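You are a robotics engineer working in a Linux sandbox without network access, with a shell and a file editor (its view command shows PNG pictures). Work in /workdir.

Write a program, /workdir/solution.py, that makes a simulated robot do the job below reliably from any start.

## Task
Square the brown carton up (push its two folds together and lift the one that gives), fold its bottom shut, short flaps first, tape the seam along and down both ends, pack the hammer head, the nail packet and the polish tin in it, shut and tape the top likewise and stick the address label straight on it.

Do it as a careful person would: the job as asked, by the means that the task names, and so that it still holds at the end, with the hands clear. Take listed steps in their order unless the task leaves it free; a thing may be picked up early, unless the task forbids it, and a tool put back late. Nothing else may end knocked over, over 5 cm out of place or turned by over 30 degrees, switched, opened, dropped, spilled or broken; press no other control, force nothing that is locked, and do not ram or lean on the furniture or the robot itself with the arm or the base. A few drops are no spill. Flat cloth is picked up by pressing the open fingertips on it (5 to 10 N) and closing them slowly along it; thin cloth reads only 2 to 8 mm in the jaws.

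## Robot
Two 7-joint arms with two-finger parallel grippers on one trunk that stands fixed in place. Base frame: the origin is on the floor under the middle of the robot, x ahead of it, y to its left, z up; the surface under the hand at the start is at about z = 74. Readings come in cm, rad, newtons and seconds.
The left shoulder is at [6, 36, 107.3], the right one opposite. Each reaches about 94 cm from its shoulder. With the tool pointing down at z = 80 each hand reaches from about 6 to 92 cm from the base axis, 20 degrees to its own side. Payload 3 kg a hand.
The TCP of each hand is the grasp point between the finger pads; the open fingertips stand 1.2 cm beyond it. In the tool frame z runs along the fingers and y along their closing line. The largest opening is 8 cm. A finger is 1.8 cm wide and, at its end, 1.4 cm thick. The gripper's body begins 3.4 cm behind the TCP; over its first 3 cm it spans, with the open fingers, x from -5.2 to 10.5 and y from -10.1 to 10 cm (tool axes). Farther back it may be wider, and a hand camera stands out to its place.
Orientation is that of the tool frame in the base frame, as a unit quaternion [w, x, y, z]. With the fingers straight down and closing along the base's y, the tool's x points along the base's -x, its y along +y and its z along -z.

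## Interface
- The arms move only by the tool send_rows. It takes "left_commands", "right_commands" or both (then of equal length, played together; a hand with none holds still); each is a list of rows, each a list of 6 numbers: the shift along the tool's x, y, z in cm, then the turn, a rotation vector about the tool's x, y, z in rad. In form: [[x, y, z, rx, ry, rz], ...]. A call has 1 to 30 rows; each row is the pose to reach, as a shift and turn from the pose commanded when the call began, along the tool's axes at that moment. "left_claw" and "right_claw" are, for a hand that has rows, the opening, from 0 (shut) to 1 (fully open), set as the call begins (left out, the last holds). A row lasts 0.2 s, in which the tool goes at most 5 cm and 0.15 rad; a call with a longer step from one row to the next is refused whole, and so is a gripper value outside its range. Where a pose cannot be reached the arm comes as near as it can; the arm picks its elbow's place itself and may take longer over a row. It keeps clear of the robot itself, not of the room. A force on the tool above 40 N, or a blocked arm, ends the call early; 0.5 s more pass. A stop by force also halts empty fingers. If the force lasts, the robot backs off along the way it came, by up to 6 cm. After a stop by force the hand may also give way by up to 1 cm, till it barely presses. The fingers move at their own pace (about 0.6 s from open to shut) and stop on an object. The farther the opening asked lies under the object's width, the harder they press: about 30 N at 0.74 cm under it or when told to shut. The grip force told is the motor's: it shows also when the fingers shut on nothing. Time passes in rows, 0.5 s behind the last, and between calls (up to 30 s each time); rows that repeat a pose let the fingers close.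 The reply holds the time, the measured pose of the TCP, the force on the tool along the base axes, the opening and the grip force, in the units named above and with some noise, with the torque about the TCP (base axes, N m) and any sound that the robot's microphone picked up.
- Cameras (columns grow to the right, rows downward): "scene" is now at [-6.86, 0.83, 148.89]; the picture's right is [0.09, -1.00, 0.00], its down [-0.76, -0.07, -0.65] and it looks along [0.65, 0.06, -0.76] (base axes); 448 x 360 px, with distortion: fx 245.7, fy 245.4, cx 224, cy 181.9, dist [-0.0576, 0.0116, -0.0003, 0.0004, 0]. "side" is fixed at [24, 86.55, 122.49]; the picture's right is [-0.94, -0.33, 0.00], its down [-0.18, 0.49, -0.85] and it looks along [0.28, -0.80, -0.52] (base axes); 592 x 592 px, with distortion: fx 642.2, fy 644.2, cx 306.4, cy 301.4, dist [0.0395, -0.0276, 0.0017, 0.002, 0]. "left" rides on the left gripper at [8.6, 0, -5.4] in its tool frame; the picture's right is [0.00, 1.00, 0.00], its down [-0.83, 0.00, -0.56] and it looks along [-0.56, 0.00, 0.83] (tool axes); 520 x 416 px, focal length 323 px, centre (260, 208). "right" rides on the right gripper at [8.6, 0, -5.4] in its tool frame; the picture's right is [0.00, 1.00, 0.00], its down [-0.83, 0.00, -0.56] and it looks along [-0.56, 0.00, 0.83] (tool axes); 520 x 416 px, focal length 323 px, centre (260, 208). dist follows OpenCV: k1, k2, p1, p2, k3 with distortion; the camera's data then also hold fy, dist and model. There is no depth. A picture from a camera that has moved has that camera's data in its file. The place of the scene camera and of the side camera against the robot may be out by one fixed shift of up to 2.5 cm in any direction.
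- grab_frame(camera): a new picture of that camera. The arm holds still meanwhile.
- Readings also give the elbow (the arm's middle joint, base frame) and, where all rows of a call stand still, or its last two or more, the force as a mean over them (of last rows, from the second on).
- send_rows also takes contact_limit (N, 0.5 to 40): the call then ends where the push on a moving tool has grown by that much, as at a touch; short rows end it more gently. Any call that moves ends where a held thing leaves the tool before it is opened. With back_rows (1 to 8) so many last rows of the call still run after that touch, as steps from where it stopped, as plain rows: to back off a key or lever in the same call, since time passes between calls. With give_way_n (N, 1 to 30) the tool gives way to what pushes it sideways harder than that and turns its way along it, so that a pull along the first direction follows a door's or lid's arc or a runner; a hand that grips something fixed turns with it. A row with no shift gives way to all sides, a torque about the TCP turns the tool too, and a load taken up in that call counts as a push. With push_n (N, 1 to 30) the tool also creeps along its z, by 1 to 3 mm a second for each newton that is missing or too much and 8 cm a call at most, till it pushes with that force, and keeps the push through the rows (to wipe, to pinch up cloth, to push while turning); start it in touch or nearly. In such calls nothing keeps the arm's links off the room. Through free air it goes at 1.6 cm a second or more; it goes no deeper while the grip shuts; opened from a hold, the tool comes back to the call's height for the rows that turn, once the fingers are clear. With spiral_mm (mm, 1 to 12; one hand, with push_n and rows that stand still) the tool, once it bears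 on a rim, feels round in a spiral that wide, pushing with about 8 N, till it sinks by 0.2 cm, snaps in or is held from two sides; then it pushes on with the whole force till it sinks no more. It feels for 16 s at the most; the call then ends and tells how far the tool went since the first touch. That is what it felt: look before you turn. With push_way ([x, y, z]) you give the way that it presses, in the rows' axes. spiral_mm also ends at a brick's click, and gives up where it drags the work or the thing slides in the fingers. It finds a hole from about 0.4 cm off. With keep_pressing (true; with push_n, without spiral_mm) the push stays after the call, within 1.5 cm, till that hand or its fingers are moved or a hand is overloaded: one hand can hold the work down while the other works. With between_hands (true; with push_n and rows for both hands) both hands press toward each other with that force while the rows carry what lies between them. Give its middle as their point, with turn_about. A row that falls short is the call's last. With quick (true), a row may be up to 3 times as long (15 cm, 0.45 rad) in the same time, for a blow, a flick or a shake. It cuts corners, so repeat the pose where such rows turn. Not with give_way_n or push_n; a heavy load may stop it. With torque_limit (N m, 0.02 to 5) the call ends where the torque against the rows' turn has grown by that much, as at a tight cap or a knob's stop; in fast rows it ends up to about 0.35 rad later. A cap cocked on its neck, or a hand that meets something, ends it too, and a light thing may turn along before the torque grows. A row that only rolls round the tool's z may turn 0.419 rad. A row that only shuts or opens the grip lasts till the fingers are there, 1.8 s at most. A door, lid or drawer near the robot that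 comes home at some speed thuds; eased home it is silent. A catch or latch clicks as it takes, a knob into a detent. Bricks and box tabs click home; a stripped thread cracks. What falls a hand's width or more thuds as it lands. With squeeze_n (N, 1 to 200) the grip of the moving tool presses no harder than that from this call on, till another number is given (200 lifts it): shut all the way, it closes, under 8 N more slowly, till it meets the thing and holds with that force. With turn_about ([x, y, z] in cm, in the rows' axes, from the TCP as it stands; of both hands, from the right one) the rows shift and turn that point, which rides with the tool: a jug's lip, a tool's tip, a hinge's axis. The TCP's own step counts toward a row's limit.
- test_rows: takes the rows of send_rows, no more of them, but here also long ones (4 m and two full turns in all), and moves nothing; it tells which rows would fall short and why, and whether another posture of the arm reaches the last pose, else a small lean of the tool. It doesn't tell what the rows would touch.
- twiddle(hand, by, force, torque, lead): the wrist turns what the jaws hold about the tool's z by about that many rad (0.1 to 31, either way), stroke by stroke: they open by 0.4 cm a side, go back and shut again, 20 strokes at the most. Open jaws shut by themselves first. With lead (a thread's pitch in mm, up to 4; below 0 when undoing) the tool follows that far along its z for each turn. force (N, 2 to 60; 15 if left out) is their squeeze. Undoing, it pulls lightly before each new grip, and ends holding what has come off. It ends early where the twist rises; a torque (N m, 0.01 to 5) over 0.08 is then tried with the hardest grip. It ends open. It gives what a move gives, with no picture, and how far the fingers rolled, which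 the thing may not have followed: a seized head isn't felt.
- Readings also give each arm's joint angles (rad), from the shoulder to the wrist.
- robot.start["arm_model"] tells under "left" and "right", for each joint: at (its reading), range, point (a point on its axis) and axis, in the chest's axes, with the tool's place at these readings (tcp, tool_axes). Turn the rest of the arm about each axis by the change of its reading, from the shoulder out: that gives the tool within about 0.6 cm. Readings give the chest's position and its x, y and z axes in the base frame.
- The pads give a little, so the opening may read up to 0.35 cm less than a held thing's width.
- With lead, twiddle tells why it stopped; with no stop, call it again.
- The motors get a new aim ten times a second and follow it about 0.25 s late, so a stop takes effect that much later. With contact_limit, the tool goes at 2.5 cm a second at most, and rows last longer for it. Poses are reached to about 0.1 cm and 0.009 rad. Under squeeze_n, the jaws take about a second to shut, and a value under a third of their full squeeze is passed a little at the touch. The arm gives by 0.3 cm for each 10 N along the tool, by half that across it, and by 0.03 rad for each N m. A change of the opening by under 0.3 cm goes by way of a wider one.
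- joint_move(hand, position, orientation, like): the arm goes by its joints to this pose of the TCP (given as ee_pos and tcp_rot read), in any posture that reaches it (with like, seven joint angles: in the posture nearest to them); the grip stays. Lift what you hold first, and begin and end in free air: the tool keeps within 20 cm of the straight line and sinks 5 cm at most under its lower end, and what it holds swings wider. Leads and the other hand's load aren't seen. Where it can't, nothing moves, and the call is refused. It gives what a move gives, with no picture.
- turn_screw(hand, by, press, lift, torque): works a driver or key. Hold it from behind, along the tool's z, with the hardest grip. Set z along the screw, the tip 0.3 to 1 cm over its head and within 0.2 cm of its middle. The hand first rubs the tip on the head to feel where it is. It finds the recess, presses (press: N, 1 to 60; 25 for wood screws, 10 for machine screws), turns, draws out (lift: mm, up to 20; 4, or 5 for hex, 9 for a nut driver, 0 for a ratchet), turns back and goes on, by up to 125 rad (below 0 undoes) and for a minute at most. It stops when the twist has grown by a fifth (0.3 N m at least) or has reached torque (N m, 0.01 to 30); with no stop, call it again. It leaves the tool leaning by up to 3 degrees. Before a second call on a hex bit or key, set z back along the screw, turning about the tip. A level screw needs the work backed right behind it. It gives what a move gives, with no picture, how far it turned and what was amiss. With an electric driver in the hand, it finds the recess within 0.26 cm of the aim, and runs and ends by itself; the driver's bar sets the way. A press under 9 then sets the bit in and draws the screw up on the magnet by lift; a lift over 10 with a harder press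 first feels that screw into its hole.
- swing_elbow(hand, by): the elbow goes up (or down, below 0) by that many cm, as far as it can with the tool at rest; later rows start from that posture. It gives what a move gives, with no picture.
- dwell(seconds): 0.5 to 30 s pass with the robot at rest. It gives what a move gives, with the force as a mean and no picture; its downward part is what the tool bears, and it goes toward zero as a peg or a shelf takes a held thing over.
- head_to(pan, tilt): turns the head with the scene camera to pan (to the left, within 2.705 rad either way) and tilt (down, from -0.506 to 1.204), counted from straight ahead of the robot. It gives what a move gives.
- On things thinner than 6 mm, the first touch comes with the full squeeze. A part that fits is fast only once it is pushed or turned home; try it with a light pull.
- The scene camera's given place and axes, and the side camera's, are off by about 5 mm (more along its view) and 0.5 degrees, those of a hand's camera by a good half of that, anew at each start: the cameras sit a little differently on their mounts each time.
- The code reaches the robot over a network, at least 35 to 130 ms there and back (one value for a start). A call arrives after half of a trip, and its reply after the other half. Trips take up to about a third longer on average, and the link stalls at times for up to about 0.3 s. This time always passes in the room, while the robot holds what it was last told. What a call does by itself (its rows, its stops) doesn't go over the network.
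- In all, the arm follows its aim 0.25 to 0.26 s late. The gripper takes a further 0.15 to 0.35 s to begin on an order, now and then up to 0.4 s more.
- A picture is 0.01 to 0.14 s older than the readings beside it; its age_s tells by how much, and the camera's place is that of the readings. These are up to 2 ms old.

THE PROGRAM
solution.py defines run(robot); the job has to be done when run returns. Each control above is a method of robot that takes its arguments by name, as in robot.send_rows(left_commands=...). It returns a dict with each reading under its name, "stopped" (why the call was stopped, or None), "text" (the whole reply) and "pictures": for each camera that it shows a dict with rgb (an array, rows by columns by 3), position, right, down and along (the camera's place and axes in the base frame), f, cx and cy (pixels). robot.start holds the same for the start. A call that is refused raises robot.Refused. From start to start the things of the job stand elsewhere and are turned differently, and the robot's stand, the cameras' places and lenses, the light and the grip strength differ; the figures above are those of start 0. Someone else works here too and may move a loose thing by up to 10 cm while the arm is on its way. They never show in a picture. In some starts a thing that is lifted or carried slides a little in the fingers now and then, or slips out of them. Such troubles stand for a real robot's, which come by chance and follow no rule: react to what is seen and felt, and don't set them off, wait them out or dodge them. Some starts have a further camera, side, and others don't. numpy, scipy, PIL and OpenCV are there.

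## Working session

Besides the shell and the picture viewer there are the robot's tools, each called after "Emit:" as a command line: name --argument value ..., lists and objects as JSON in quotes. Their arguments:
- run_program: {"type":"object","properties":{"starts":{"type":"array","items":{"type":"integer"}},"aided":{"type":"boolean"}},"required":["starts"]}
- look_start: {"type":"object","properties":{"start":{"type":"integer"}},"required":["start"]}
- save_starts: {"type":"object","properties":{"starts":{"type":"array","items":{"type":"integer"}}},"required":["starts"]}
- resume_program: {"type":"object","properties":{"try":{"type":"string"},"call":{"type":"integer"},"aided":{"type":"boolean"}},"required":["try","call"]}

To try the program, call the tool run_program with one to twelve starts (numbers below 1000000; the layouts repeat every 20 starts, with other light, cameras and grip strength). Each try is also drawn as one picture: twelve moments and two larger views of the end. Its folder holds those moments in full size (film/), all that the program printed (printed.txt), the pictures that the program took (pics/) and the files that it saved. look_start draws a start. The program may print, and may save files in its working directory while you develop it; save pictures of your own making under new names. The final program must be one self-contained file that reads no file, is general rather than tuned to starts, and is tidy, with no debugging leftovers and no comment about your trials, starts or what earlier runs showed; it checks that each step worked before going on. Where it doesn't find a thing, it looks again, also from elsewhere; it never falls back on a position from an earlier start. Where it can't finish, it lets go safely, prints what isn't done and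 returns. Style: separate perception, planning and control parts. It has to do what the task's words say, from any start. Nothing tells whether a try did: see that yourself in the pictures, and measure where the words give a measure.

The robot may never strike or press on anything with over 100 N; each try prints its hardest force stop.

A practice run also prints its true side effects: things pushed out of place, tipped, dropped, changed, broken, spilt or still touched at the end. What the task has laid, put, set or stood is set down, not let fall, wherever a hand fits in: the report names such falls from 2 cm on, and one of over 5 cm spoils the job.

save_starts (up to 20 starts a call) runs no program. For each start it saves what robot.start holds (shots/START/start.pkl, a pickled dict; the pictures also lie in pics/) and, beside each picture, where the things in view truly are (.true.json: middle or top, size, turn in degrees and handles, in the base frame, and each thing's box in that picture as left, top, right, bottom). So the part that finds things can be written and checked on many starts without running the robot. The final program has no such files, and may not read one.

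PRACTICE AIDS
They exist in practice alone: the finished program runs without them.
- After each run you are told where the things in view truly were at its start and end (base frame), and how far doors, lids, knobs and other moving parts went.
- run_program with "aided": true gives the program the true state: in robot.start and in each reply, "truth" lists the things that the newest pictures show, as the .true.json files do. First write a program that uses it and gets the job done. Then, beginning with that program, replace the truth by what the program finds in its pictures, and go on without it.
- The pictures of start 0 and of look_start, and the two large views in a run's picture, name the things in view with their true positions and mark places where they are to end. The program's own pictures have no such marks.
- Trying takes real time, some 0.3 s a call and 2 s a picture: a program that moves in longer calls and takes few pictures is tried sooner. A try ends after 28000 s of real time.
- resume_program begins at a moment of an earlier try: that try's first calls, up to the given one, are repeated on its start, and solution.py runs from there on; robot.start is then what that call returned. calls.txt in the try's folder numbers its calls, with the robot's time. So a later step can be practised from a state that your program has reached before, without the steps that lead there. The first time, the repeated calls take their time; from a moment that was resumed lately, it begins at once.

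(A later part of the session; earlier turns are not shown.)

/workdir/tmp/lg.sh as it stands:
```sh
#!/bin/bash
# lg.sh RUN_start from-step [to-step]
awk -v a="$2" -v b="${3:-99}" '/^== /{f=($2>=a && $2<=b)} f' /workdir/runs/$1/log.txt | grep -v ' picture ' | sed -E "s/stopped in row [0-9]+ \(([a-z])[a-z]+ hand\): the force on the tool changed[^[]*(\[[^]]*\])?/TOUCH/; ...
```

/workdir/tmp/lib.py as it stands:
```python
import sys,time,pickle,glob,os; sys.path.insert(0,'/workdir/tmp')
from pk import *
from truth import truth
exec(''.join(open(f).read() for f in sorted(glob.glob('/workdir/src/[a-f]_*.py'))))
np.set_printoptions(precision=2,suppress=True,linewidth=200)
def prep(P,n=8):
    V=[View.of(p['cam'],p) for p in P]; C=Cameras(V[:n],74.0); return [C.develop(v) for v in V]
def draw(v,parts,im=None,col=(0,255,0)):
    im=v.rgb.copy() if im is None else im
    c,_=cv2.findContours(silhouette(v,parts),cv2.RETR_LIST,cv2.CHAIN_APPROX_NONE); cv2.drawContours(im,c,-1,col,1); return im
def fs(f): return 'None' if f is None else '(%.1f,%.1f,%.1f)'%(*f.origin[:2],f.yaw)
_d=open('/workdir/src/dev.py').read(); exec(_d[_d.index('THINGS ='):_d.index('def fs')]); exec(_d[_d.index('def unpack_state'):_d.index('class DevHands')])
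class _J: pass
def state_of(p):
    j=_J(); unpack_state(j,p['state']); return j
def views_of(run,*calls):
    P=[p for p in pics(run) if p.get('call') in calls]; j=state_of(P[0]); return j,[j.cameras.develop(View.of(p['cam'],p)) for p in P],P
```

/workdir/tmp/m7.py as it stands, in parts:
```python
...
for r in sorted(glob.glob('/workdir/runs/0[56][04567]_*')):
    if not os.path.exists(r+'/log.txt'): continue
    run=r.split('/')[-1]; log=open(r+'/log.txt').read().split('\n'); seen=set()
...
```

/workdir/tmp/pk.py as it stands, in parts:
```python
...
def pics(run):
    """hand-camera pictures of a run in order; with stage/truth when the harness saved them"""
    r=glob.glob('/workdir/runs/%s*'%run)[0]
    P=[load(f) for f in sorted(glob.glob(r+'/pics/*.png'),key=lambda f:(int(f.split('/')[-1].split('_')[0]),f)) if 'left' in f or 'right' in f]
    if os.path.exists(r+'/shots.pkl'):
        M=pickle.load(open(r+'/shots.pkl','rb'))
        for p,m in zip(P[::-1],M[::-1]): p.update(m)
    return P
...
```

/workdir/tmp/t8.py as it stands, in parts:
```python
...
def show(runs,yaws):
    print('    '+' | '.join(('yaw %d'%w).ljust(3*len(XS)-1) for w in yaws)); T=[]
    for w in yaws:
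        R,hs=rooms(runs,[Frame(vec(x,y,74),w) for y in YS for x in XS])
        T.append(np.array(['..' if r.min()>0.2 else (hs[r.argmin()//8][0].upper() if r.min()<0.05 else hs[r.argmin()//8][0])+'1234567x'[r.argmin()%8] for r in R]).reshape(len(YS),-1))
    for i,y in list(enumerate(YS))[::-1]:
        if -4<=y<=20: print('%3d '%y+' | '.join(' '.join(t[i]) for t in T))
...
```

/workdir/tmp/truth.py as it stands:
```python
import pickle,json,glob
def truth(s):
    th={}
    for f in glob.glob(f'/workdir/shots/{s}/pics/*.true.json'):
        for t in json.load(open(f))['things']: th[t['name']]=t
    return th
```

```bash
cd /workdir; W=200 tmp/lg.sh 067_start111 6 7 | grep -v near | cut -c1-200 | sed -n '1,30p'; echo ...;  W=220 tmp/lg.sh 067_start111 7 7
```

```text
== 6 shut and tape the bottom site (51.0,5.0,2.5)
98 s6 L[1.9 12.3 25.3] F[-0.4 0.8 0.2] T0.07 w0.93 R[ 7.4 -12.1 25. ] F[-0.1 -0.7 0.6] T0.04 w0.88 
99 s6 L[2.1 10.7 21.7] F[0.6 -0.3 0.6] T0.04 w0.93 R[ 7.5 -11. 21.7] F[0.7 -0. 0.6] T0.04 w0.88 
100 s6 c L[2. 3.2 19.4] F[0.5 -0.9 8.5] T0.11 w0.92 R[7.6 -3.8 19.3] F[0.6 0.1 7.1] T0.04 w0.86 
101 s6 L[2. 3.2 18.3] F[0.1 -5.4 8.2] T0.06 w0.93 R[7.5 -3.6 18.2] F[0.6 4.2 6. ] T0.10 w0.87 
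102 s6 dwel L[2. 3.2 18.2] F[1.2 -3.8 8.3] T0.04 w0.93 R[7.5 -3.6 18.1] F[2. 3.9 5. ] T0.11 w0.87 
103 s6 p L[2. 3.3 18.2] F[0.4 -3.4 6. ] T0.08 w0.93 R[7.5 -3.7 17.8] F[-0.1 4. 11.1] T0.11 w0.94 
104 s6 L[2. 10.1 24.9] F[0.3 -0.5 -0.4] T0.04 w0.93 R[7.5 -3.9 17.8] F[-1.1 0.9 12.3] T0.10 w0.95 
105 s6 L[-6.9 5.4 25.3] F[-0. -0.3 -0.4] T0.03 w6.37 R[7.5 -3.9 17.8] F[-0.9 0.1 11.6] T0.07 w0.95 
106 s6 L[-7. -0.4 18.2] F[0.2 -2.9 6.5] T0.18 w6.29 R[7.5 -3.8 17.8] F[-0.1 2.5 11.7] T0.09 w0.95 
107 s6 p L[-7. -0.5 17.6] F[-3.6 -2.4 16.1] T0.23 w6.30 R[7.5 -3.8 17.8] F[0.4 2.4 12.3] T0.07 w0.95 
108 s6 L[-7. -0.5 17.6] F[-4. -0.6 17.7] T0.22 w6.29 R[10.3 -11.8 25.2] F[-0.3 0.2 0. ] T0.04 w0.95 
109 s6 L[-7. -0.4 17.6] F[-2.8 -0.3 16.8] T0.22 w6.29 R[ 7.7 -16.2 32.7] F[-0. -0.3 -0.2] T0.01 w8.01 
110 s6 join L[-7. -0.4 17.6] F[-3.6 0.1 16.9] T0.21 w6.29 R[ 7.7 -16.2 32.8] F[0. 0.2 -0.6] T0.01 w8.01 
 carton (51.2,4.1,5.0) [90 90 90] true (51.0,4.3,3.6) bbf=90 btf=0 bw=93 fbf=90 ftf=1 lbf=95 ltf=0 lw=87 rbf=96 rtf=-0 rw=87
112 s6 L[-6.9 0.8 17.6] F[-3.5 -0.3 17.6] T0.23 w6.32 R[-7.8 -36.8 19. ] F[0.2 -0. 1. ] T0.03 w8.01 
 found tape gun (50.3,-30.7,12.5) [([50.1, -30.7], 12.0, 0)]
114 s6 L[-6.9 0.8 17.6] F[-3.9 1. 17.1] T0.21 w6.32 R[-7.5 -37.1 6.5] F[0.6 0.1 0.1] T0.01 w4.61 
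115 s6 c L[-6.9 0.8 17.6] F[-3.2 0.3 18.7] T0.22 w6.32 R[-7.9 -36.7 2.3] F[0.1 0.3 -0.8] T0.03 w4.61 
116 s6 L[-6.9 0.8 17.6] F[-1.8 0.5 17.2] T0.16 w6.32 R[-7.9 -36.8 2.4] F[-1.1 -3. 6.8] T0.21 w2.18 
117 s6 L[-6.9 0.8 17.6] F[-2.1 1.5 16.8] T0.18 w6.30 R[-6.2 -33.7 29.4] F[0. 0. 0.] T0.02 w0.01 stopped in row 11 (right hand): the held thing left the tool; the commanded pose is now the measured one
 TROUBLE a move was stopped (stopped in row 11 (right hand): the held thing left the tool; the commanded pose is now the measured one) ['run_gun', 'take_gun', 'travel', 'move', 'move']
118 s6 L[-6.8 0.8 17.6] F[-2.6 -0.6 17.1] T0.21 w6.31 R[ 7.2 -15.6 32.8] F[0.4 1.2 0.2] T0.04 w7.99 
119 s6 join L[-6.8 0.8 17.6] F[-1.7 -0.7 16.6] T0.23 w6.31 R[ 7. -15.6 32.8] F[0.8 -0.5 -0.3] T0.03 w7.99 
 carton (51.3,4.1,5.2) [90 90 90] true (51.0,4.3,4.0) bbf=90 btf=0 bw=93 fbf=90 ftf=1 lbf=95 ltf=0 lw=87 rbf=96 rtf=-0 rw=87
121 s6 L[-6.9 0.8 17.6] F[-2.8 -0.9 16.3] T0.22 w6.36 R[-7.9 -36.8 19.2] F[-0.5 -0.5 -0.9] T0.01 w7.99 
 found tape gun (42.7,-36.8,20.7) [([42.7, -36.7], 20.0, 0)]
123 s6 L[-6.9 0.8 17.6] F[-3. -0.1 17.9] T0.16 w6.36 R[-12. -39.7 22. ] F[-0.1 0.3 0.1] T0.03 w7.99 
 found tape gun (42.8,-36.7,20.8) [([42.7, -36.7], 20.0, 0)]
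125 s6 L[-6.9 0.8 17.6] F[-2.6 -0.1 16.6] T0.25 w6.36 R[-12.3 -40. 7.9] F[0.6 -0.1 0.1] T0.07 w0.58 
...
== 7 turn the carton upright site (51.0,5.0,2.5)
200 s7 L[-4.2 16.6 32.8] F[-0.3 -0.4 -0.2] T0.01 w7.99 R[ 6.5 -16.1 33.1] F[-0.8 0.6 0.6] T0.02 w8.00 
201 s7 join L[-4.2 16.6 32.8] F[-0.2 0.8 -0.3] T0.05 w7.99 R[ 6.6 -16.1 32.9] F[0.1 0.3 0.2] T0.04 w8.00 
 carton (51.2,4.4,6.2) [90 90 90] true (51.0,4.4,4.4) bbf=88 btf=0 bw=93 fbf=87 ftf=1 lbf=95 ltf=0 lw=87 rbf=96 rtf=-0 rw=87
204 s7 L[0. 10.7 11.5] F[-0.5 -0.1 0.3] T0.02 w7.99 R[ 0. -10.8 11.8] F[-0.7 0.1 0.8] T0.01 w8.00 
205 s7 L[0. 8.8 11.7] F[1.8 10.5 -0.1] T0.08 w7.99 R[0.2 -8.7 11.7] F[-1.1 -11.1 2.8] T0.21 w8.00 
206 s7 L[-1.2 9.1 17.3] F[0.2 10.8 1.3] T0.14 w7.99 R[-1.5 -8.1 17.2] F[-0.9 -10.6 -1.4] T0.14 w8.00 
207 s7 L[0.5 9.5 17.3] F[2.5 10.4 0.3] T0.09 w7.96 R[-0.6 -8.1 17.1] F[-3.6 -12.1 -0.7] T0.31 w8.00 
208 s7 L[0.5 9.5 8. ] F[1.6 9.4 0.4] T0.09 w7.96 R[-0.7 -8.2 7.8] F[-1.1 -8.8 -1.1] T0.21 w8.00 
209 s7 L[0.4 9.4 7.3] F[0.8 11.1 9.1] T0.13 w7.98 R[-0.7 -8.2 7.1] F[-0.8 -7.7 6.3] T0.27 w8.00 
210 s7 L[0.6 12. 12.1] F[-0.3 -0.2 -0.1] T0.02 w7.99 R[-0.9 -10.6 12. ] F[0.4 0.3 -0.4] T0.02 w8.00 
211 s7 L[-4.1 16.3 32.5] F[0.2 0.1 0.1] T0.07 w7.99 R[ 6.6 -15.8 32.5] F[-0.1 -0.3 1.2] T0.02 w8.00 
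212 s7 L[-4.1 16.5 32.9] F[0.7 0.7 -0.7] T0.01 w7.99 R[ 6.8 -16. 32.8] F[0.8 -0.4 -0.6] T0.06 w8.00 
213 s7 join L[-4.2 16.5 32.9] F[-0.1 -0.9 -0.2] T0.01 w7.99 R[ 6.7 -16. 32.8] F[-0.6 -0.5 -0.2] T0.01 w8.00 
214 s7 join L[-4.2 16.5 32.8] F[-0.9 -0.4 -0.8] T0.01 w7.99 R[ 6.8 -16. 32.8] F[0.4 -0.4 0.1] T0.01 w8.00 
 carton (51.1,6.1,4.6) [90 90 90] true (51.1,5.2,5.2) bbf=87 btf=0 bw=93 fbf=87 ftf=0 lbf=95 ltf=0 lw=87 rbf=96 rtf=-0 rw=87
 TROUBLE the carton is not upright ['overturn', 'check']
217 s7 L[-4.9 15.3 36.7] F[-0.2 -0.2 -0.4] T0.05 w7.99 R[ 7.4 -18.2 36.8] F[-0.2 -0.8 0.3] T0.04 w8.00 
218 s7 L[-4.7 14.7 32.7] F[-0.6 -0.2 0.1] T0.01 w7.99 R[ 7. -17.6 32.8] F[0.1 -0.2 -0.4] T0.05 w8.00 
219 s7 join L[-4.7 14.7 32.7] F[0.9 -0.2 0.1] T0.01 w7.99 R[ 7. -17.6 32.8] F[0.8 0.5 -0.2] T0.04 w8.00 
 carton (51.1,6.1,4.9) [90 90 90] true (51.1,5.2,5.2) bbf=87 btf=0 bw=93 fbf=87 ftf=0 lbf=95 ltf=0 lw=87 rbf=96 rtf=-0 rw=87
222 s7 L[-4.5 14.7 32.8] F[-0.2 -0.6 -0.2] T0.02 w7.99 R[ 7.1 -17.6 32.8] F[-0. -0.3 0. ] T0.04 w8.00 
223 s7 join L[-4.5 14.7 32.8] F[0.3 -0.7 0.1] T0.02 w7.99 R[ 7.1 -17.6 32.8] F[0.6 0.3 0.1] T0.05 w8.00 
 carton (51.1,6.1,4.7) [90 90 90] true (51.1,5.2,5.2) bbf=87 btf=0 bw=93 fbf=87 ftf=0 lbf=95 ltf=0 lw=87 rbf=96 rtf=-0 rw=87
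 near: hands 14.3 fixed 1.4
226 s7 L[0.1 10.5 11.6] F[-0.3 0. 0.3] T0.03 w7.99 R[-0.1 -10.7 11.6] F[-0. -0.2 -0.4] T0.07 w8.00 
 near: hands 10.6 fixed 1.4
227 s7 L[0. 8.6 11.7] F[-0.6 7.1 0.2] T0.15 w8.00 R[0.1 -8.7 11.7] F[0.7 -8.2 -1.2] T0.15 w7.99 
228 s7 L[-1.2 8.1 17.3] F[0.1 9.2 -0.1] T0.13 w7.99 R[-1.5 -9.2 17.2] F[-1.3 -9.9 -1. ] T0.11 w7.99 
229 s7 L[0.2 7.7 17.2] F[0.4 11.1 -0.5] T0.13 w7.99 R[-0.5 -10. 17.2] F[-0.5 -9.7 -0.6] T0.22 w7.99 
230 s7 L[0.2 7.9 8. ] F[1.1 8.7 -1.3] T0.15 w7.99 R[-0.6 -9.8 8. ] F[-0.5 -9. -0.7] T0.18 w7.99 
231 s7 L[0.3 7.9 7.1] F[0.2 10.5 -0.2] T0.16 w7.97 R[-0.4 -9.8 7.4] F[-2.7 -9.3 7.7] T0.24 w7.99 
232 s7 L[0.1 10.3 12.2] F[0.7 -0.1 -0.4] T0.05 w7.97 R[-0.7 -12.5 12.1] F[-0.3 0.1 0.2] T0.04 w7.99 
233 s7 L[-4.8 14.7 32.8] F[0.1 0.1 -0.7] T0.02 w7.97 R[ 7.1 -17.6 32.8] F[-1.1 -0.1 0. ] T0.03 w7.99 
234 s7 L[-4.7 14.7 32.8] F[0.3 1.1 -0.7] T0.05 w7.97 R[ 7.1 -17.6 32.8] F[0. -0.8 -0.5] T0.02 w7.99 
235 s7 join L[-4.7 14.7 32.8] F[0.4 -0.3 0.9] T0.04 w7.97 R[ 7.1 -17.6 32.8] F[-0.7 -0.7 1.1] T0.03 w7.99 
 carton (51.3,5.1,2.8) [90 90 90] true (51.0,5.2,0.0) bbf=87 btf=1 bw=93 fbf=86 ftf=2 lbf=93 ltf=0 lw=87 rbf=93 rtf=-0 rw=87
 TROUBLE the carton is not upright ['overturn', 'check']
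```

```bash
cd /workdir; python - <<'E'
exec(open('/workdir/tmp/lib.py').read())
P=[p for p in pics('067_start111') if p.get('call',0)>=200]
print([(p['call'],p['cam']) for p in P])
show(P[:4]+P[-2:],2,0.9)
for p in P: 
    t=p['truth']
    print(p['call'],[(n[13:],t[n]['centre']) for n in t if 'flap' in n][:4])
E
```

```text
[(202, 'left'), (203, 'right'), (215, 'left'), (216, 'right'), (220, 'left'), (221, 'right'), (224, 'left'), (225, 'right'), (236, 'left'), (237, 'right')]
202 [('back bottom flap', [50.8, 8.1, 90.4]), ('front bottom flap', [51.0, 0.8, 90.4]), ('right bottom flap', [57.5, 5.3, 89.5]), ('left bottom flap', [44.4, 3.5, 89.5])]
203 [('back bottom flap', [50.8, 8.1, 90.4]), ('front bottom flap', [51.0, 0.8, 90.4]), ('right bottom flap', [57.5, 5.3, 89.5]), ('left bottom flap', [44.4, 3.5, 89.5])]
215 [('back top flap', [50.4, 12.9, 86.9]), ('front top flap', [51.8, -1.4, 87.7]), ('right top flap', [40.9, 5.2, 86.9]), ('left top flap', [61.3, 6.2, 86.9])]
216 [('back top flap', [50.4, 12.9, 86.9]), ('front top flap', [51.8, -1.4, 87.7]), ('right top flap', [40.9, 5.2, 86.9]), ('left top flap', [61.3, 6.2, 86.9])]
220 [('back top flap', [50.4, 12.9, 86.9]), ('front top flap', [51.8, -1.4, 87.7]), ('right top flap', [40.9, 5.2, 86.9]), ('left top flap', [61.3, 6.2, 86.9])]
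221 [('back top flap', [50.4, 12.9, 86.9]), ('front top flap', [51.8, -1.4, 87.7]), ('right top flap', [40.9, 5.2, 86.9]), ('left top flap', [61.3, 6.2, 86.9])]
224 [('back top flap', [50.4, 12.9, 86.9]), ('front top flap', [51.8, -1.4, 87.7]), ('right top flap', [40.9, 5.2, 86.9]), ('left top flap', [61.3, 6.2, 86.9])]
225 [('back top flap', [50.4, 12.9, 86.9]), ('front top flap', [51.8, -1.4, 87.7]), ('right top flap', [40.9, 5.2, 86.9]), ('left top flap', [61.3, 6.2, 86.9])]
236 [('back bottom flap', [51.2, 8.8, 90.4]), ('front bottom flap', [50.9, 1.5, 90.4]), ('left bottom flap', [44.4, 4.7, 89.7]), ('right bottom flap', [57.6, 5.6, 89.6])]
237 [('back bottom flap', [51.2, 8.8, 90.4]), ('front bottom flap', [50.9, 1.5, 90.4]), ('left bottom flap', [44.4, 4.7, 89.7]), ('right bottom flap', [57.6, 5.6, 89.6])]
```

View /workdir/tmp/m.png

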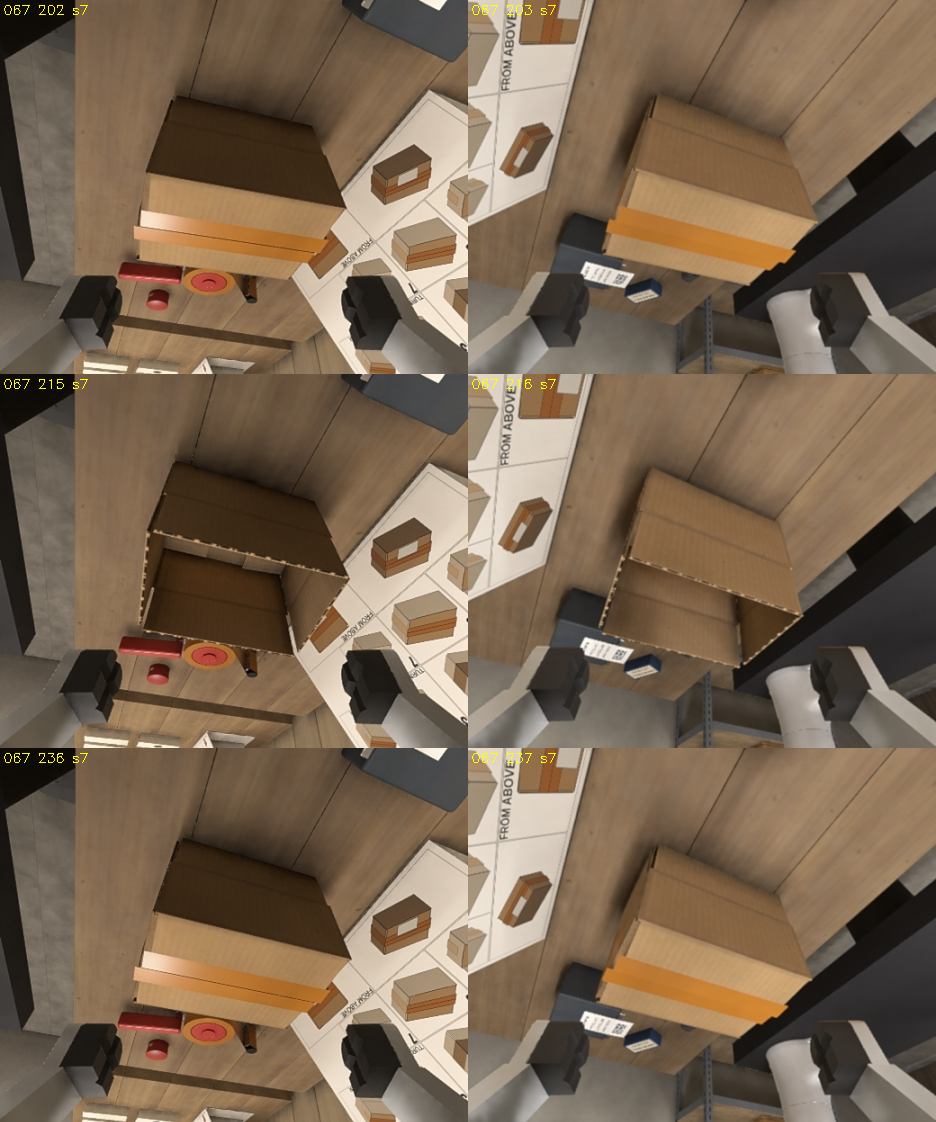

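```bash
cd /workdir; for r in runs/06[07]_* runs/05[457]_*; do grep -H -B2 -A2 "passed its limit" $r/log.txt 2>/dev/null | grep -v TROUBLE | sed -E 's/runs\///; s/\/log.txt//; s/stopped in row ([0-9]+) \(([a-z])[a-z]+ hand\): the force on the tool passed its limit/FORCE r\1/; s/  +/ /g' | cut -c1-230; done | head -120
```

```text
060_start86-16 s2 send p L[42.9 54.7 4.2] F[-0.6 -1.8 10.3] T0.06 w0.54 
060_start86- near: hands 99.0 fixed 1.1
060_start86:17 s2 send p L[42.9 55. 4.2] F[0.2 0.8 0.2] T0.04 w0.53 FORCE r2 at 40 N (the readings are from after the stop); the commanded pose is now the measured one ['stopped in row 2 (left hand): the force on the tool passed i
060_start86-18 s2 send L[42.9 54.9 17.3] F[0.5 0.1 -1.4] T0.05 w0.53 
060_start86-19 s2 send L[42.9 54.9 17.3] F[-1.1 -0.1 0. ] T0.01 w7.95 
060_start90-23 s2 send L[55.9 28.5 4.8] F[-1. -0.7 0.4] T0.01 w0.59 
060_start90-24 s2 send p L[55.9 28.5 4.2] F[-2.8 0.4 8.4] T0.02 w0.59 
060_start90:25 s2 send p L[55.9 28.7 4.2] F[-0.2 0.8 -0.2] T0.05 w0.59 FORCE r2 at 40 N (the readings are from after the stop); the commanded pose is now the measured one ['stopped in row 2 (left hand): the force on the tool passe
060_start90-26 s2 send L[55.9 28.9 17.4] F[0.9 0.1 1.4] T0.02 w0.59 
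060_start90-27 s2 send L[55.9 28.9 17.4] F[0.5 0.2 -0.4] T0.04 w7.97 
060_start99-24 s2 send p L[37.4 39.1 4.4] F[-2.6 0. 9.4] T0.03 w0.52 
060_start99- near: hands 99.0 fixed 0.5
060_start99:25 s2 send p L[38.5 40.1 4.4] F[-0.4 1.1 0.1] T0.02 w0.52 FORCE r3 at 40 N (the readings are from after the stop); the commanded pose is now the measured one ['stopped in row 3 (left hand): the force on the tool passed
060_start99-26 s2 send L[38.2 40.1 17.5] F[-0.1 -0.3 -0.9] T0.04 w0.52 
060_start99-27 s2 send L[38.2 40.1 17.5] F[-0.1 0.3 -0.2] T0.01 w7.96 
--
060_start99-32 s2 send p L[37.9 39.8 4.4] F[-4.6 0.4 13.9] T0.04 w0.52 
060_start99- near: hands 99.0 fixed 1.4
060_start99:33 s2 send p L[38.3 40.1 4.4] F[-0.4 0.3 1.6] T0.04 w0.52 FORCE r2 at 40 N (the readings are from after the stop); the commanded pose is now the measured one ['stopped in row 2 (left hand): the force on the tool passed
060_start99-34 s2 send L[38.4 40.1 17.5] F[-0.5 0.2 0.4] T0.04 w0.52 
060_start99-35 s2 send L[38.4 40.1 17.5] F[-0.4 0.7 0.2] T0.02 w7.97 
--
060_start99-40 s2 send p L[38.5 39. 4.4] F[-1.8 -1.5 10.4] T0.05 w0.57 
060_start99- near: hands 99.0 fixed 0.7
060_start99:41 s2 send p L[38.8 39.2 4.4] F[-0.6 0.9 0.6] T0.01 w0.57 FORCE r2 at 40 N (the readings are from after the stop); the commanded pose is now the measured one ['stopped in row 2 (left hand): the force on the tool passed
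060_start99-42 s2 send L[38.9 39. 17.4] F[0.1 0. 0.1] T0.04 w0.57 
060_start99-43 s2 send L[38.9 39.1 17.4] F[0.5 0.7 -0.4] T0.02 w7.98 
067_start109-16 s2 send p L[50.5 42.6 4. ] F[-2.7 0. 7.4] T0.03 w0.50 
067_start109- near: hands 99.0 fixed 1.1
067_start109:17 s2 send p L[50.5 42.8 4. ] F[0.2 0. -0.6] T0.04 w0.50 FORCE r2 at 40 N (the readings are from after the stop); the commanded pose is now the measured one ['stopped in row 2 (left hand): the force on the tool passed
067_start109-18 s2 send L[50.3 43. 16.9] F[-0.1 0.5 -0.2] T0.06 w0.50 
067_start109-19 s2 send L[50.3 43. 16.9] F[0.1 -0.2 1.5] T0.02 w7.96 
067_start110-23 s2 send L[55.9 28.4 4.8] F[0.3 -0.4 -0.6] T0.02 w0.67 
067_start110-24 s2 send p L[55.9 28.4 4.2] F[-3.4 1.2 7.9] T0.05 w0.65 
067_start110:25 s2 send p L[55.9 28.9 4.2] F[-1.8 1.1 3. ] T0.13 w0.68 FORCE r2 at 40 N (the readings are from after the stop); the commanded pose is now the measured one ['stopped in row 2 (left hand): the force on the tool passe
067_start110-26 s2 send L[55.8 28.9 17.2] F[-0.3 -0.2 0.1] T0.02 w0.67 
067_start110-27 s2 send L[55.8 28.9 17.2] F[0.7 -1.1 0.6] T0.02 w7.99 
--
067_start110-31 s2 send L[56.2 28.4 5. ] F[0. 0.3 1.4] T0.03 w0.60 
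067_start110-32 s2 send p L[56.1 28.3 4.2] F[-3.8 0.6 9.7] T0.14 w0.54 
067_start110:33 s2 send p L[56.2 29.1 4.2] F[-1.3 -0.1 1.2] T0.02 w0.56 FORCE r3 at 40 N (the readings are from after the stop); the commanded pose is now the measured one ['stopped in row 3 (left hand): the force on the tool pass
067_start110-34 s2 send L[56.1 29. 17.2] F[0.2 -0.1 -0.1] T0.02 w0.56 
067_start110-35 s2 send L[56.1 29. 17.2] F[0.6 0.3 -0.6] T0.03 w7.95 
067_start111- found tape gun (42.8,-36.7,20.8) [([42.7, -36.7], 20.0, 0)]
067_start111-125 s6 send L[-6.9 0.8 17.6] F[-2.6 -0.1 16.6] T0.25 w6.36 R[-12.3 -40. 7.9] F[0.6 -0.1 0.1] T0.07 w0.58 
067_start111:126 s6 send p L[-6.9 0.7 18. ] F[-1.6 1. 7.5] T0.09 w6.38 R[-12.3 -40. 6.6] F[-0.4 -1.1 -0.6] T0.01 w0.58 FORCE r5 at 40 N (the readings are from after the stop); the commanded pose is now the measured one ['stopped i
067_start111-127 s6 send L[-6.9 0.7 18. ] F[-0.8 0.9 8.1] T0.10 w6.38 R[ 6.9 -15.5 32.8] F[0.1 0.1 -0.1] T0.02 w7.98 
067_start111-128 s6 picture right
067_start119-24 s2 send p L[37.2 39.5 4.4] F[-2.5 0.5 6.6] T0.02 w0.64 
067_start119- near: hands 99.0 fixed 1.4
067_start119:25 s2 send p L[37.4 39.6 4.5] F[0.4 0.4 1.2] T0.05 w0.65 FORCE r2 at 40 N (the readings are from after the stop); the commanded pose is now the measured one ['stopped in row 2 (left hand): the force on the tool passed
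067_start119-26 s2 send L[37.3 39.8 17.4] F[0.3 -0.2 0.1] T0.01 w0.65 
067_start119-27 s2 send L[37.3 39.8 17.4] F[-0.1 -0.3 -0.2] T0.02 w7.99 
--
067_start119-32 s2 send p L[37.5 39.5 4.4] F[-2.9 0.9 12.8] T0.08 w0.57 
067_start119- near: hands 99.0 fixed 1.5
067_start119:33 s2 send p L[38. 39.9 4.4] F[0.6 0.5 -0.2] T0.02 w0.54 FORCE r2 at 40 N (the readings are from after the stop); the commanded pose is now the measured one ['stopped in row 2 (left hand): the force on the tool passed
067_start119-34 s2 send L[37.9 39.7 17.4] F[0.6 -0.5 0.4] T0.05 w0.54 
067_start119-35 s2 send L[37.9 39.7 17.4] F[-0.1 1. 0.1] T0.01 w7.95 
--
067_start119-40 s2 send p L[37.3 39.6 4.4] F[-4.4 0.5 17.5] T0.08 w0.50 
067_start119- near: hands 99.0 fixed 1.5
067_start119:41 s2 send p L[40.7 42.9 4.4] F[-0.6 0.5 0.1] T0.07 w0.49 FORCE r7 at 40 N (the readings are from after the stop); the commanded pose is now the measured one ['stopped in row 7 (left hand): the force on the tool passe
067_start119-42 s2 send L[40.7 42.8 17.5] F[-0.2 0.7 0.9] T0.04 w0.49 
067_start119-43 s2 send L[40.6 42.8 17.5] F[0.6 -0.2 0.1] T0.01 w7.99 
054_start29-40 s2 send L[44.6 32. 1.4] F[1.3 15.2 0.7] T0.18 w4.78 R[41.6 -3.7 1.4] F[-2.8 -15.3 3.4] T0.13 w4.79 
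054_start29-41 s2 send L[44.6 31.9 1.4] F[1.5 13.4 -0.9] T0.21 w4.78 R[41.6 -3.7 2.5] F[-0.8 -13.2 1. ] T0.04 w4.79 
054_start29:42 s2 send L[44.7 31.9 1.4] F[0.2 2.9 -0.2] T0.05 w4.78 R[41.6 -3.7 2.3] F[0. -2.7 0.2] T0.04 w4.76 FORCE r12 at 40 N (the readings are from after the stop); the commanded pose is now the measured one ['stopped in row 
054_start29-43 s2 send L[44.7 32.3 5.3] F[0.5 -0.6 -0.4] T0.02 w4.78 R[41.7 -3.5 6.4] F[-0.4 -0.2 -0.1] T0.05 w4.79 
054_start29-44 s2 send L[44.9 33.5 2.3] F[-0.5 -0.3 -0.2] T0.03 w4.78 R[42. -4.7 2.5] F[-0.7 0.8 0.9] T0.02 w4.79 
055_start25-185 s9 send p L[20.9 10.7 4.4] F[-4.2 1.2 8.2] T0.04 w0.00 
055_start25- near: hands 99.0 fixed 0.9
055_start25:186 s9 send p L[20.4 11.3 4.4] F[0.4 0.1 1.2] T0.05 w1.41 FORCE r3 at 40 N (the readings are from after the stop); the commanded pose is now the measured one ['stopped in row 3 (left hand): the force on the tool passed
055_start25-187 s9 send L[21.3 10.9 8.3] F[0.7 -0.4 -0.3] T0.04 w0.00 R[-15.8 -70.2 39.2] F[-0.9 0.9 0.7] T0.04 w7.95 
055_start25-188 s9 send L[-4.7 15.8 32.8] F[0.1 -0. 0.1] T0.07 w7.96 R[ 7. -16.6 32.7] F[0.2 0.4 0.4] T0.03 w7.95 
--
055_start25-195 s9 send p L[20.7 10.8 4.4] F[-1.8 0.2 9.7] T0.03 w0.00 
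055_start25- near: hands 99.0 fixed 0.2
055_start25:196 s9 send p L[20.3 11.3 4.4] F[0.4 -0.7 0.1] T0.04 w0.00 FORCE r3 at 40 N (the readings are from after the stop); the commanded pose is now the measured one ['stopped in row 3 (left hand): the force on the tool passe
055_start25-197 s9 send L[21.3 11.3 8.2] F[0. -1. 0.5] T0.02 w0.00 R[-15.7 -70.1 39.1] F[-0. -0.1 0.7] T0.07 w7.95 
055_start25-198 s9 send L[-5. 15.8 32.9] F[0.1 0.1 0.6] T0.03 w7.99 R[ 7. -16.5 32.8] F[0.2 0.5 0. ] T0.03 w7.95 
055_start30-20 s2 send L[55.5 28.1 4.8] F[0.7 0. -0.2] T0.05 w0.00 
055_start30-21 s2 send p L[55.5 28. 4.2] F[-2.6 1.6 8.3] T0.11 w0.00 
055_start30:22 s2 send p L[55.6 28.1 4.2] F[0.1 -0.2 1.2] T0.04 w1.41 FORCE r2 at 40 N (the readings are from after the stop); the commanded pose is now the measured one ['stopped in row 2 (left hand): the force on the tool passed
055_start30-23 s2 send L[55.5 28.2 8.1] F[0. 0.6 0.8] T0.06 w0.01 R[63.8 -14.1 42.1] F[-1.1 0.3 0.1] T0.06 w8.00 
055_start30-24 s2 send L[55.5 28.1 17.1] F[0.4 0. 0.4] T0.02 w8.01 
055_start32-22 s2 send p L[40.5 38.8 4. ] F[-2.7 0.1 9.9] T0.10 w0.01 
055_start32- near: hands 99.0 fixed 0.4
055_start32:23 s2 send p L[40.6 39. 4.1] F[0.7 -0.2 0.3] T0.02 w0.57 FORCE r2 at 40 N (the readings are from after the stop); the commanded pose is now the measured one ['stopped in row 2 (left hand): the force on the tool passed 
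055_start32- near: hands 99.0 fixed 1.1
055_start32-24 s2 send L[40.5 39. 7.9] F[0.2 0.2 0. ] T0.03 w0.02 R[47.2 -11.7 46.7] F[0. 0.1 0.3] T0.01 w7.97 
--
055_start32-28 s2 send p L[40.3 38.8 4. ] F[-2.6 -0.3 10.2] T0.09 w0.00 
055_start32- near: hands 99.0 fixed 0.4
055_start32:29 s2 send p L[40.5 39.4 4. ] F[1.6 0.8 1.8] T0.11 w1.06 FORCE r2 at 40 N (the readings are from after the stop); the commanded pose is now the measured one ['stopped in row 2 (left hand): the force on the tool passed 
055_start32- near: hands 99.0 fixed 1.0
055_start32-30 s2 send L[40.5 39.4 8.1] F[-0.1 -0.2 -0.5] T0.03 w0.59 R[48. -11.3 50.6] F[1.2 0. 0.6] T0.04 w7.97 
--
055_start32- found brown carton (43.9,3.6,-2.0) 
055_start32- near: hands 14.6 fixed -0.3
055_start32:51 s2 send L[44.7 22.9 3.8] F[-0.1 1.5 0. ] T0.13 w4.77 R[43.5 -15. 3.9] F[1.2 0.3 -0.6] T0.09 w4.78 FORCE r26 at 53 N (the readings are from after the stop); the commanded pose is now the measured one ['stopped in row
055_start33-189 s6 picture right
055_start33- carton (47.9,3.8,-0.0) [-92. 75. 87.] true (47.9,3.7,-2.8) bbf=91 btf=1 bw=92 fbf=90 ftf=0 lbf=98 ltf=0 lw=88 rbf=97 rtf=0 rw=88
055_start33:190 s6 send L[0.2 2.6 17.8] F[0.2 -0.7 5.5] T0.09 w8.02 FORCE r11 at 51 N (the readings are from after the stop); the commanded pose is now the measured one ['stopped in row 11 (left hand): the force on the tool passed
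055_start38-21 s2 send L[52.8 47.2 4.9] F[-1.1 -0.6 -0.7] T0.02 w0.02 
055_start38-22 s2 send p L[52.8 47.2 4.2] F[-3.5 -0.6 8.4] T0.07 w0.02 
055_start38:23 s2 send p L[52.9 47.3 4.2] F[0.5 0.5 0.3] T0.02 w1.42 FORCE r2 at 40 N (the readings are from after the stop); the commanded pose is now the measured one ['stopped in row 2 (left hand): the force on the tool passed 
055_start38-24 s2 send L[53. 47.4 8.2] F[-0.4 0.6 -0.3] T0.03 w0.01 R[47.3 -11.6 46.7] F[-0.1 0.1 -0.2] T0.01 w8.00 
055_start38-25 s2 send L[52.9 47.3 17.2] F[0.5 -0.4 -0.3] T0.03 w7.98 
--
055_start38-27 s2 send L[53. 47.2 4.9] F[0.7 -0.5 0.2] T0.03 w0.00 
055_start38-28 s2 send p L[53. 47.1 4.2] F[-2.2 -0.6 7.8] T0.10 w0.00 
055_start38:29 s2 send p L[53. 48.1 4.2] F[-1.3 0. 5.9] T0.03 w1.40 FORCE r2 at 40 N (the readings are from after the stop); the commanded pose is now the measured one ['stopped in row 2 (left hand): the force on the tool passed i
055_start38:30 s2 send L[53.1 48.1 4.2] F[-0.8 -1.1 2.7] T0.03 w0.00 R[47.3 -11.6 46.7] F[0. -0.2 0.1] T0.05 w8.00 FORCE r1 at 40 N (the readings are from after the stop); the commanded pose is now the measured one ['stopped in ro
057_start30-66 s5 send L[-29.6 -10.6 4.8] F[-0.3 0.1 0.1] T0.04 w0.51 
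057_start30-67 s5 send p L[-29.6 -10.4 4.2] F[-0.5 -0.9 6.6] T0.09 w0.51 
057_start30:68 s5 send p L[-29.9 -10.7 4.2] F[-0.4 -0.5 1.4] T0.04 w0.51 FORCE r2 at 40 N (the readings are from after the stop); the commanded pose is now the measured one ['stopped in row 2 (left hand): the force on the tool pas
057_start30-69 s5 send L[-29.9 -10.6 8.3] F[-0.4 -0.5 -0.9] T0.05 w0.51 R[12.1 6.9 36.6] F[0.7 -0.8 0. ] T0.03 w7.96 
057_start30-70 s5 send L[-29.7 -11.6 32.8] F[-0.1 0.5 0. ] T0.04 w7.95 R[-0.3 6.3 32.9] F[-1. 1. 0.2] T0.03 w7.96 
057_start38-30 s2 send p L[53. 49.7 4.2] F[-3.7 -1.6 8.9] T0.06 w0.51 
```

```bash
cd /workdir; for r in runs/0[3-6]*; do [ -f $r/log.txt ] || continue; awk -v r=${r#runs/} '/left the tool/ && !/TROUBLE/{print r, "PREV", prev; print r, "    ", $0} /^[0-9]/{prev=$0}' $r/log.txt | sed -E 's/stopped in row ([0-9]+) \(([a-z])[a-z]+ hand\): the held thing left the tool[^[]*/SLIP r\1 /; s/L\[[^R]*R/R/; s/  +/ /g' | cut -c1-150; done; echo; for r in runs/0[3-6]*; do [ -f $r/log.txt ] && echo -n "${r#runs/}:$(grep -c '^==' $r/log.txt) "; done
```

```text
050_start5 PREV 91 s6 send R[ 0.4 -30.9 2.6] F[-1.2 -0.1 6.1] T0.40 w2.20 
050_start5 92 s6 send R[ 0.6 -31. 28.8] F[-0.3 0.3 -0.1] T0.04 w0.00 SLIP r8 ['stopped in row 8 (right hand): the held thing left the tool; the comman
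055_start30 PREV 112 s6 send R[ 7.7 -36.6 2.8] F[-2.4 0.5 5.7] T0.41 w2.20 
055_start30 113 s6 send R[ 7.4 -36.5 25.7] F[-0.2 0.6 2. ] T0.06 w0.00 SLIP r8 ['stopped in row 8 (right hand): the held thing left the tool; the comm
055_start30 PREV 153 s6 send R[1.1 -4.1 38. ] F[0.6 0.2 -3.9] T0.19 w2.21 
055_start30 154 s6 send R[ 7.5 -36.7 4.9] F[0.3 -0. 0.7] T0.05 w0.01 SLIP r22 ['heard: thud', 'stopped in row 22 (right hand): the held thing left the
060_start80 PREV 122 s6 send R[-6.4 0. 41.8] F[0.9 -0.5 -4.2] T0.25 w2.19 
060_start80 123 s6 send R[-2.8 -23. 26.4] F[-0.3 -0.4 0.2] T0.04 w0.00 SLIP r12 ['heard: thud', 'stopped in row 12 (right hand): the held thing left t
060_start90 PREV 119 s6 send R[ 0.5 -36.2 29.4] F[0.3 -0.3 -3.6] T0.30 w2.16 
060_start90 120 s6 send R[ 6.8 -27.1 32.6] F[-0.7 0.1 -0.9] T0.07 w0.00 SLIP r9 ['heard: thud', 'stopped in row 9 (right hand): the held thing left th
064_start80 PREV 166 s6 send R[ 6.1 -32.7 3.1] F[0.3 0.3 3.4] T0.16 w2.18 
064_start80 167 s6 send R[ 5.2 -33.1 29.3] F[0.7 0.1 0.1] T0.01 w0.01 SLIP r11 ['stopped in row 11 (right hand): the held thing left the tool; the com
066_start80 PREV 102 s6 send R[-2.8 -30.7 2. ] F[0.2 -0.8 -0.1] T0.12 w2.22 
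066_start80 103 s6 send R[-2.5 -30.7 24.8] F[-1.9 -1.1 1.5] T0.10 w0.00 SLIP r8 ['stopped in row 8 (right hand): the held thing left the tool; the com
067_start107 PREV 116 s6 send R[-4.1 -32.5 29.3] F[0.6 0.6 -2.8] T0.28 w2.19 
067_start107 117 s6 send R[ 6.9 -21. 34.2] F[1.4 0.4 -0.3] T0.14 w0.00 SLIP r12 ['heard: thud', 'stopped in row 12 (right hand): the held thing left t
067_start109 PREV 278 s13 send R[-8.3 -33.1 22.4] F[-0.1 1.1 -4. ] T0.23 w2.21 
067_start109 279 s13 send R[ 0. -25.6 25.4] F[-0.2 0.4 -1.1] T0.08 w0.03 SLIP r8 ['heard: thud', 'stopped in row 8 (right hand): the held thing left t
067_start111 PREV 116 s6 send R[-7.9 -36.8 2.4] F[-1.1 -3. 6.8] T0.21 w2.18 
067_start111 117 s6 send R[-6.2 -33.7 29.4] F[0. 0. 0.] T0.02 w0.01 SLIP r11 ['stopped in row 11 (right hand): the held thing left the tool; the comma

040_start10:0 040_start15:0 040_start8:0 041_start0:1 042_start0:3 043_start0:5 044_start0:0 045_start0:3 045_start5:3 046_start0:3 046_start3:2 046_start5:3 047_start0:7 047_start5:7 048_start0:7 048_start3:7 048_start5:7 049_start0:7 049_start3:7 050_start0:9 050_start3:9 050_start5:7 051_start3:7 052_start3:2 053_start3:1 054_start20:15 054_start21:15 054_start22:15 054_start24:15 054_start26:14 054_start27:6 054_start28:7 054_start29:15 055_start23:15 055_start25:15 055_start30:7 055_start31:7 055_start32:3 055_start33:7 055_start34:15 055_start35:5 055_start36:15 055_start37:15 055_start38:3 055_start39:15 056_start0:0 057_start30:7 057_start32:10 057_start38:15 057_start40:3 057_start41:3 057_start44:3 057_start47:3 057_start48:15 057_start51:3 057_start52:8 057_start53:14 057_start55:15 059_start61:1 059_start64:1 059_start67:1 059_start70:1 059_start72:1 059_start73:1 060_start80:7 060_start81:7 060_start84:3 060_start86:3 060_start87:3 060_start90:7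 060_start91:3 060_start92:3 060_start93:3 060_start95:15 060_start96:15 060_start99:3 064_start80:1 066_start80:1 067_start101:7 067_start102:15 067_start104:7 067_start107:7 067_start109:14 067_start110:15 067_start111:8 067_start112:7 067_start113:7 067_start114:15 067_start115:7 067_start119:7 068_start113:1 
```

```bash
cd /workdir; python - <<'E'
exec(open('/workdir/tmp/lib.py').read())
Q=[]
for r,c in (('067_start107',117),('067_start109',279),('060_start90',120)):
    P=[p for p in pics(r) if p.get('call',0)>=c and p['cam']=='right']
    print(r,[(p['call'],[ (t['centre'],t['yaw'],t.get('tilt')) for n,t in p['truth'].items() if 'gun' in n]) for p in P[:6]])
    Q+=P[1:4]
show(Q,3,0.95)
print([t for n,t in P[1]['truth'].items() if 'gun' in n])
E
```

```text
067_start107 [(120, []), (122, [([44.4, -9.0, 78.9], -8.0, 90)]), (124, [([44.4, -9.0, 78.9], -8.0, 90)]), (126, []), (128, [([44.4, -9.0, 78.9], -8.0, 90)]), (130, [])]
067_start109 [(281, []), (283, [([54.0, -20.1, 76.7], 89.0, 176)]), (285, []), (287, []), (289, []), (291, [])]
060_start90 [(122, []), (124, [([63.2, -32.3, 76.7], -18.0, 176)]), (126, []), (128, []), (130, []), (132, [])]
[{'name': 'red tape gun', 'centre': [63.2, -32.3, 76.7], 'size': [30.7, 12.5, 5.8], 'yaw': -18.0, 'tilt': 176, 'foot_top_z': [72.7, 80.8], 'handles': [[54.8, -27.8, 76.1]]}]
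```

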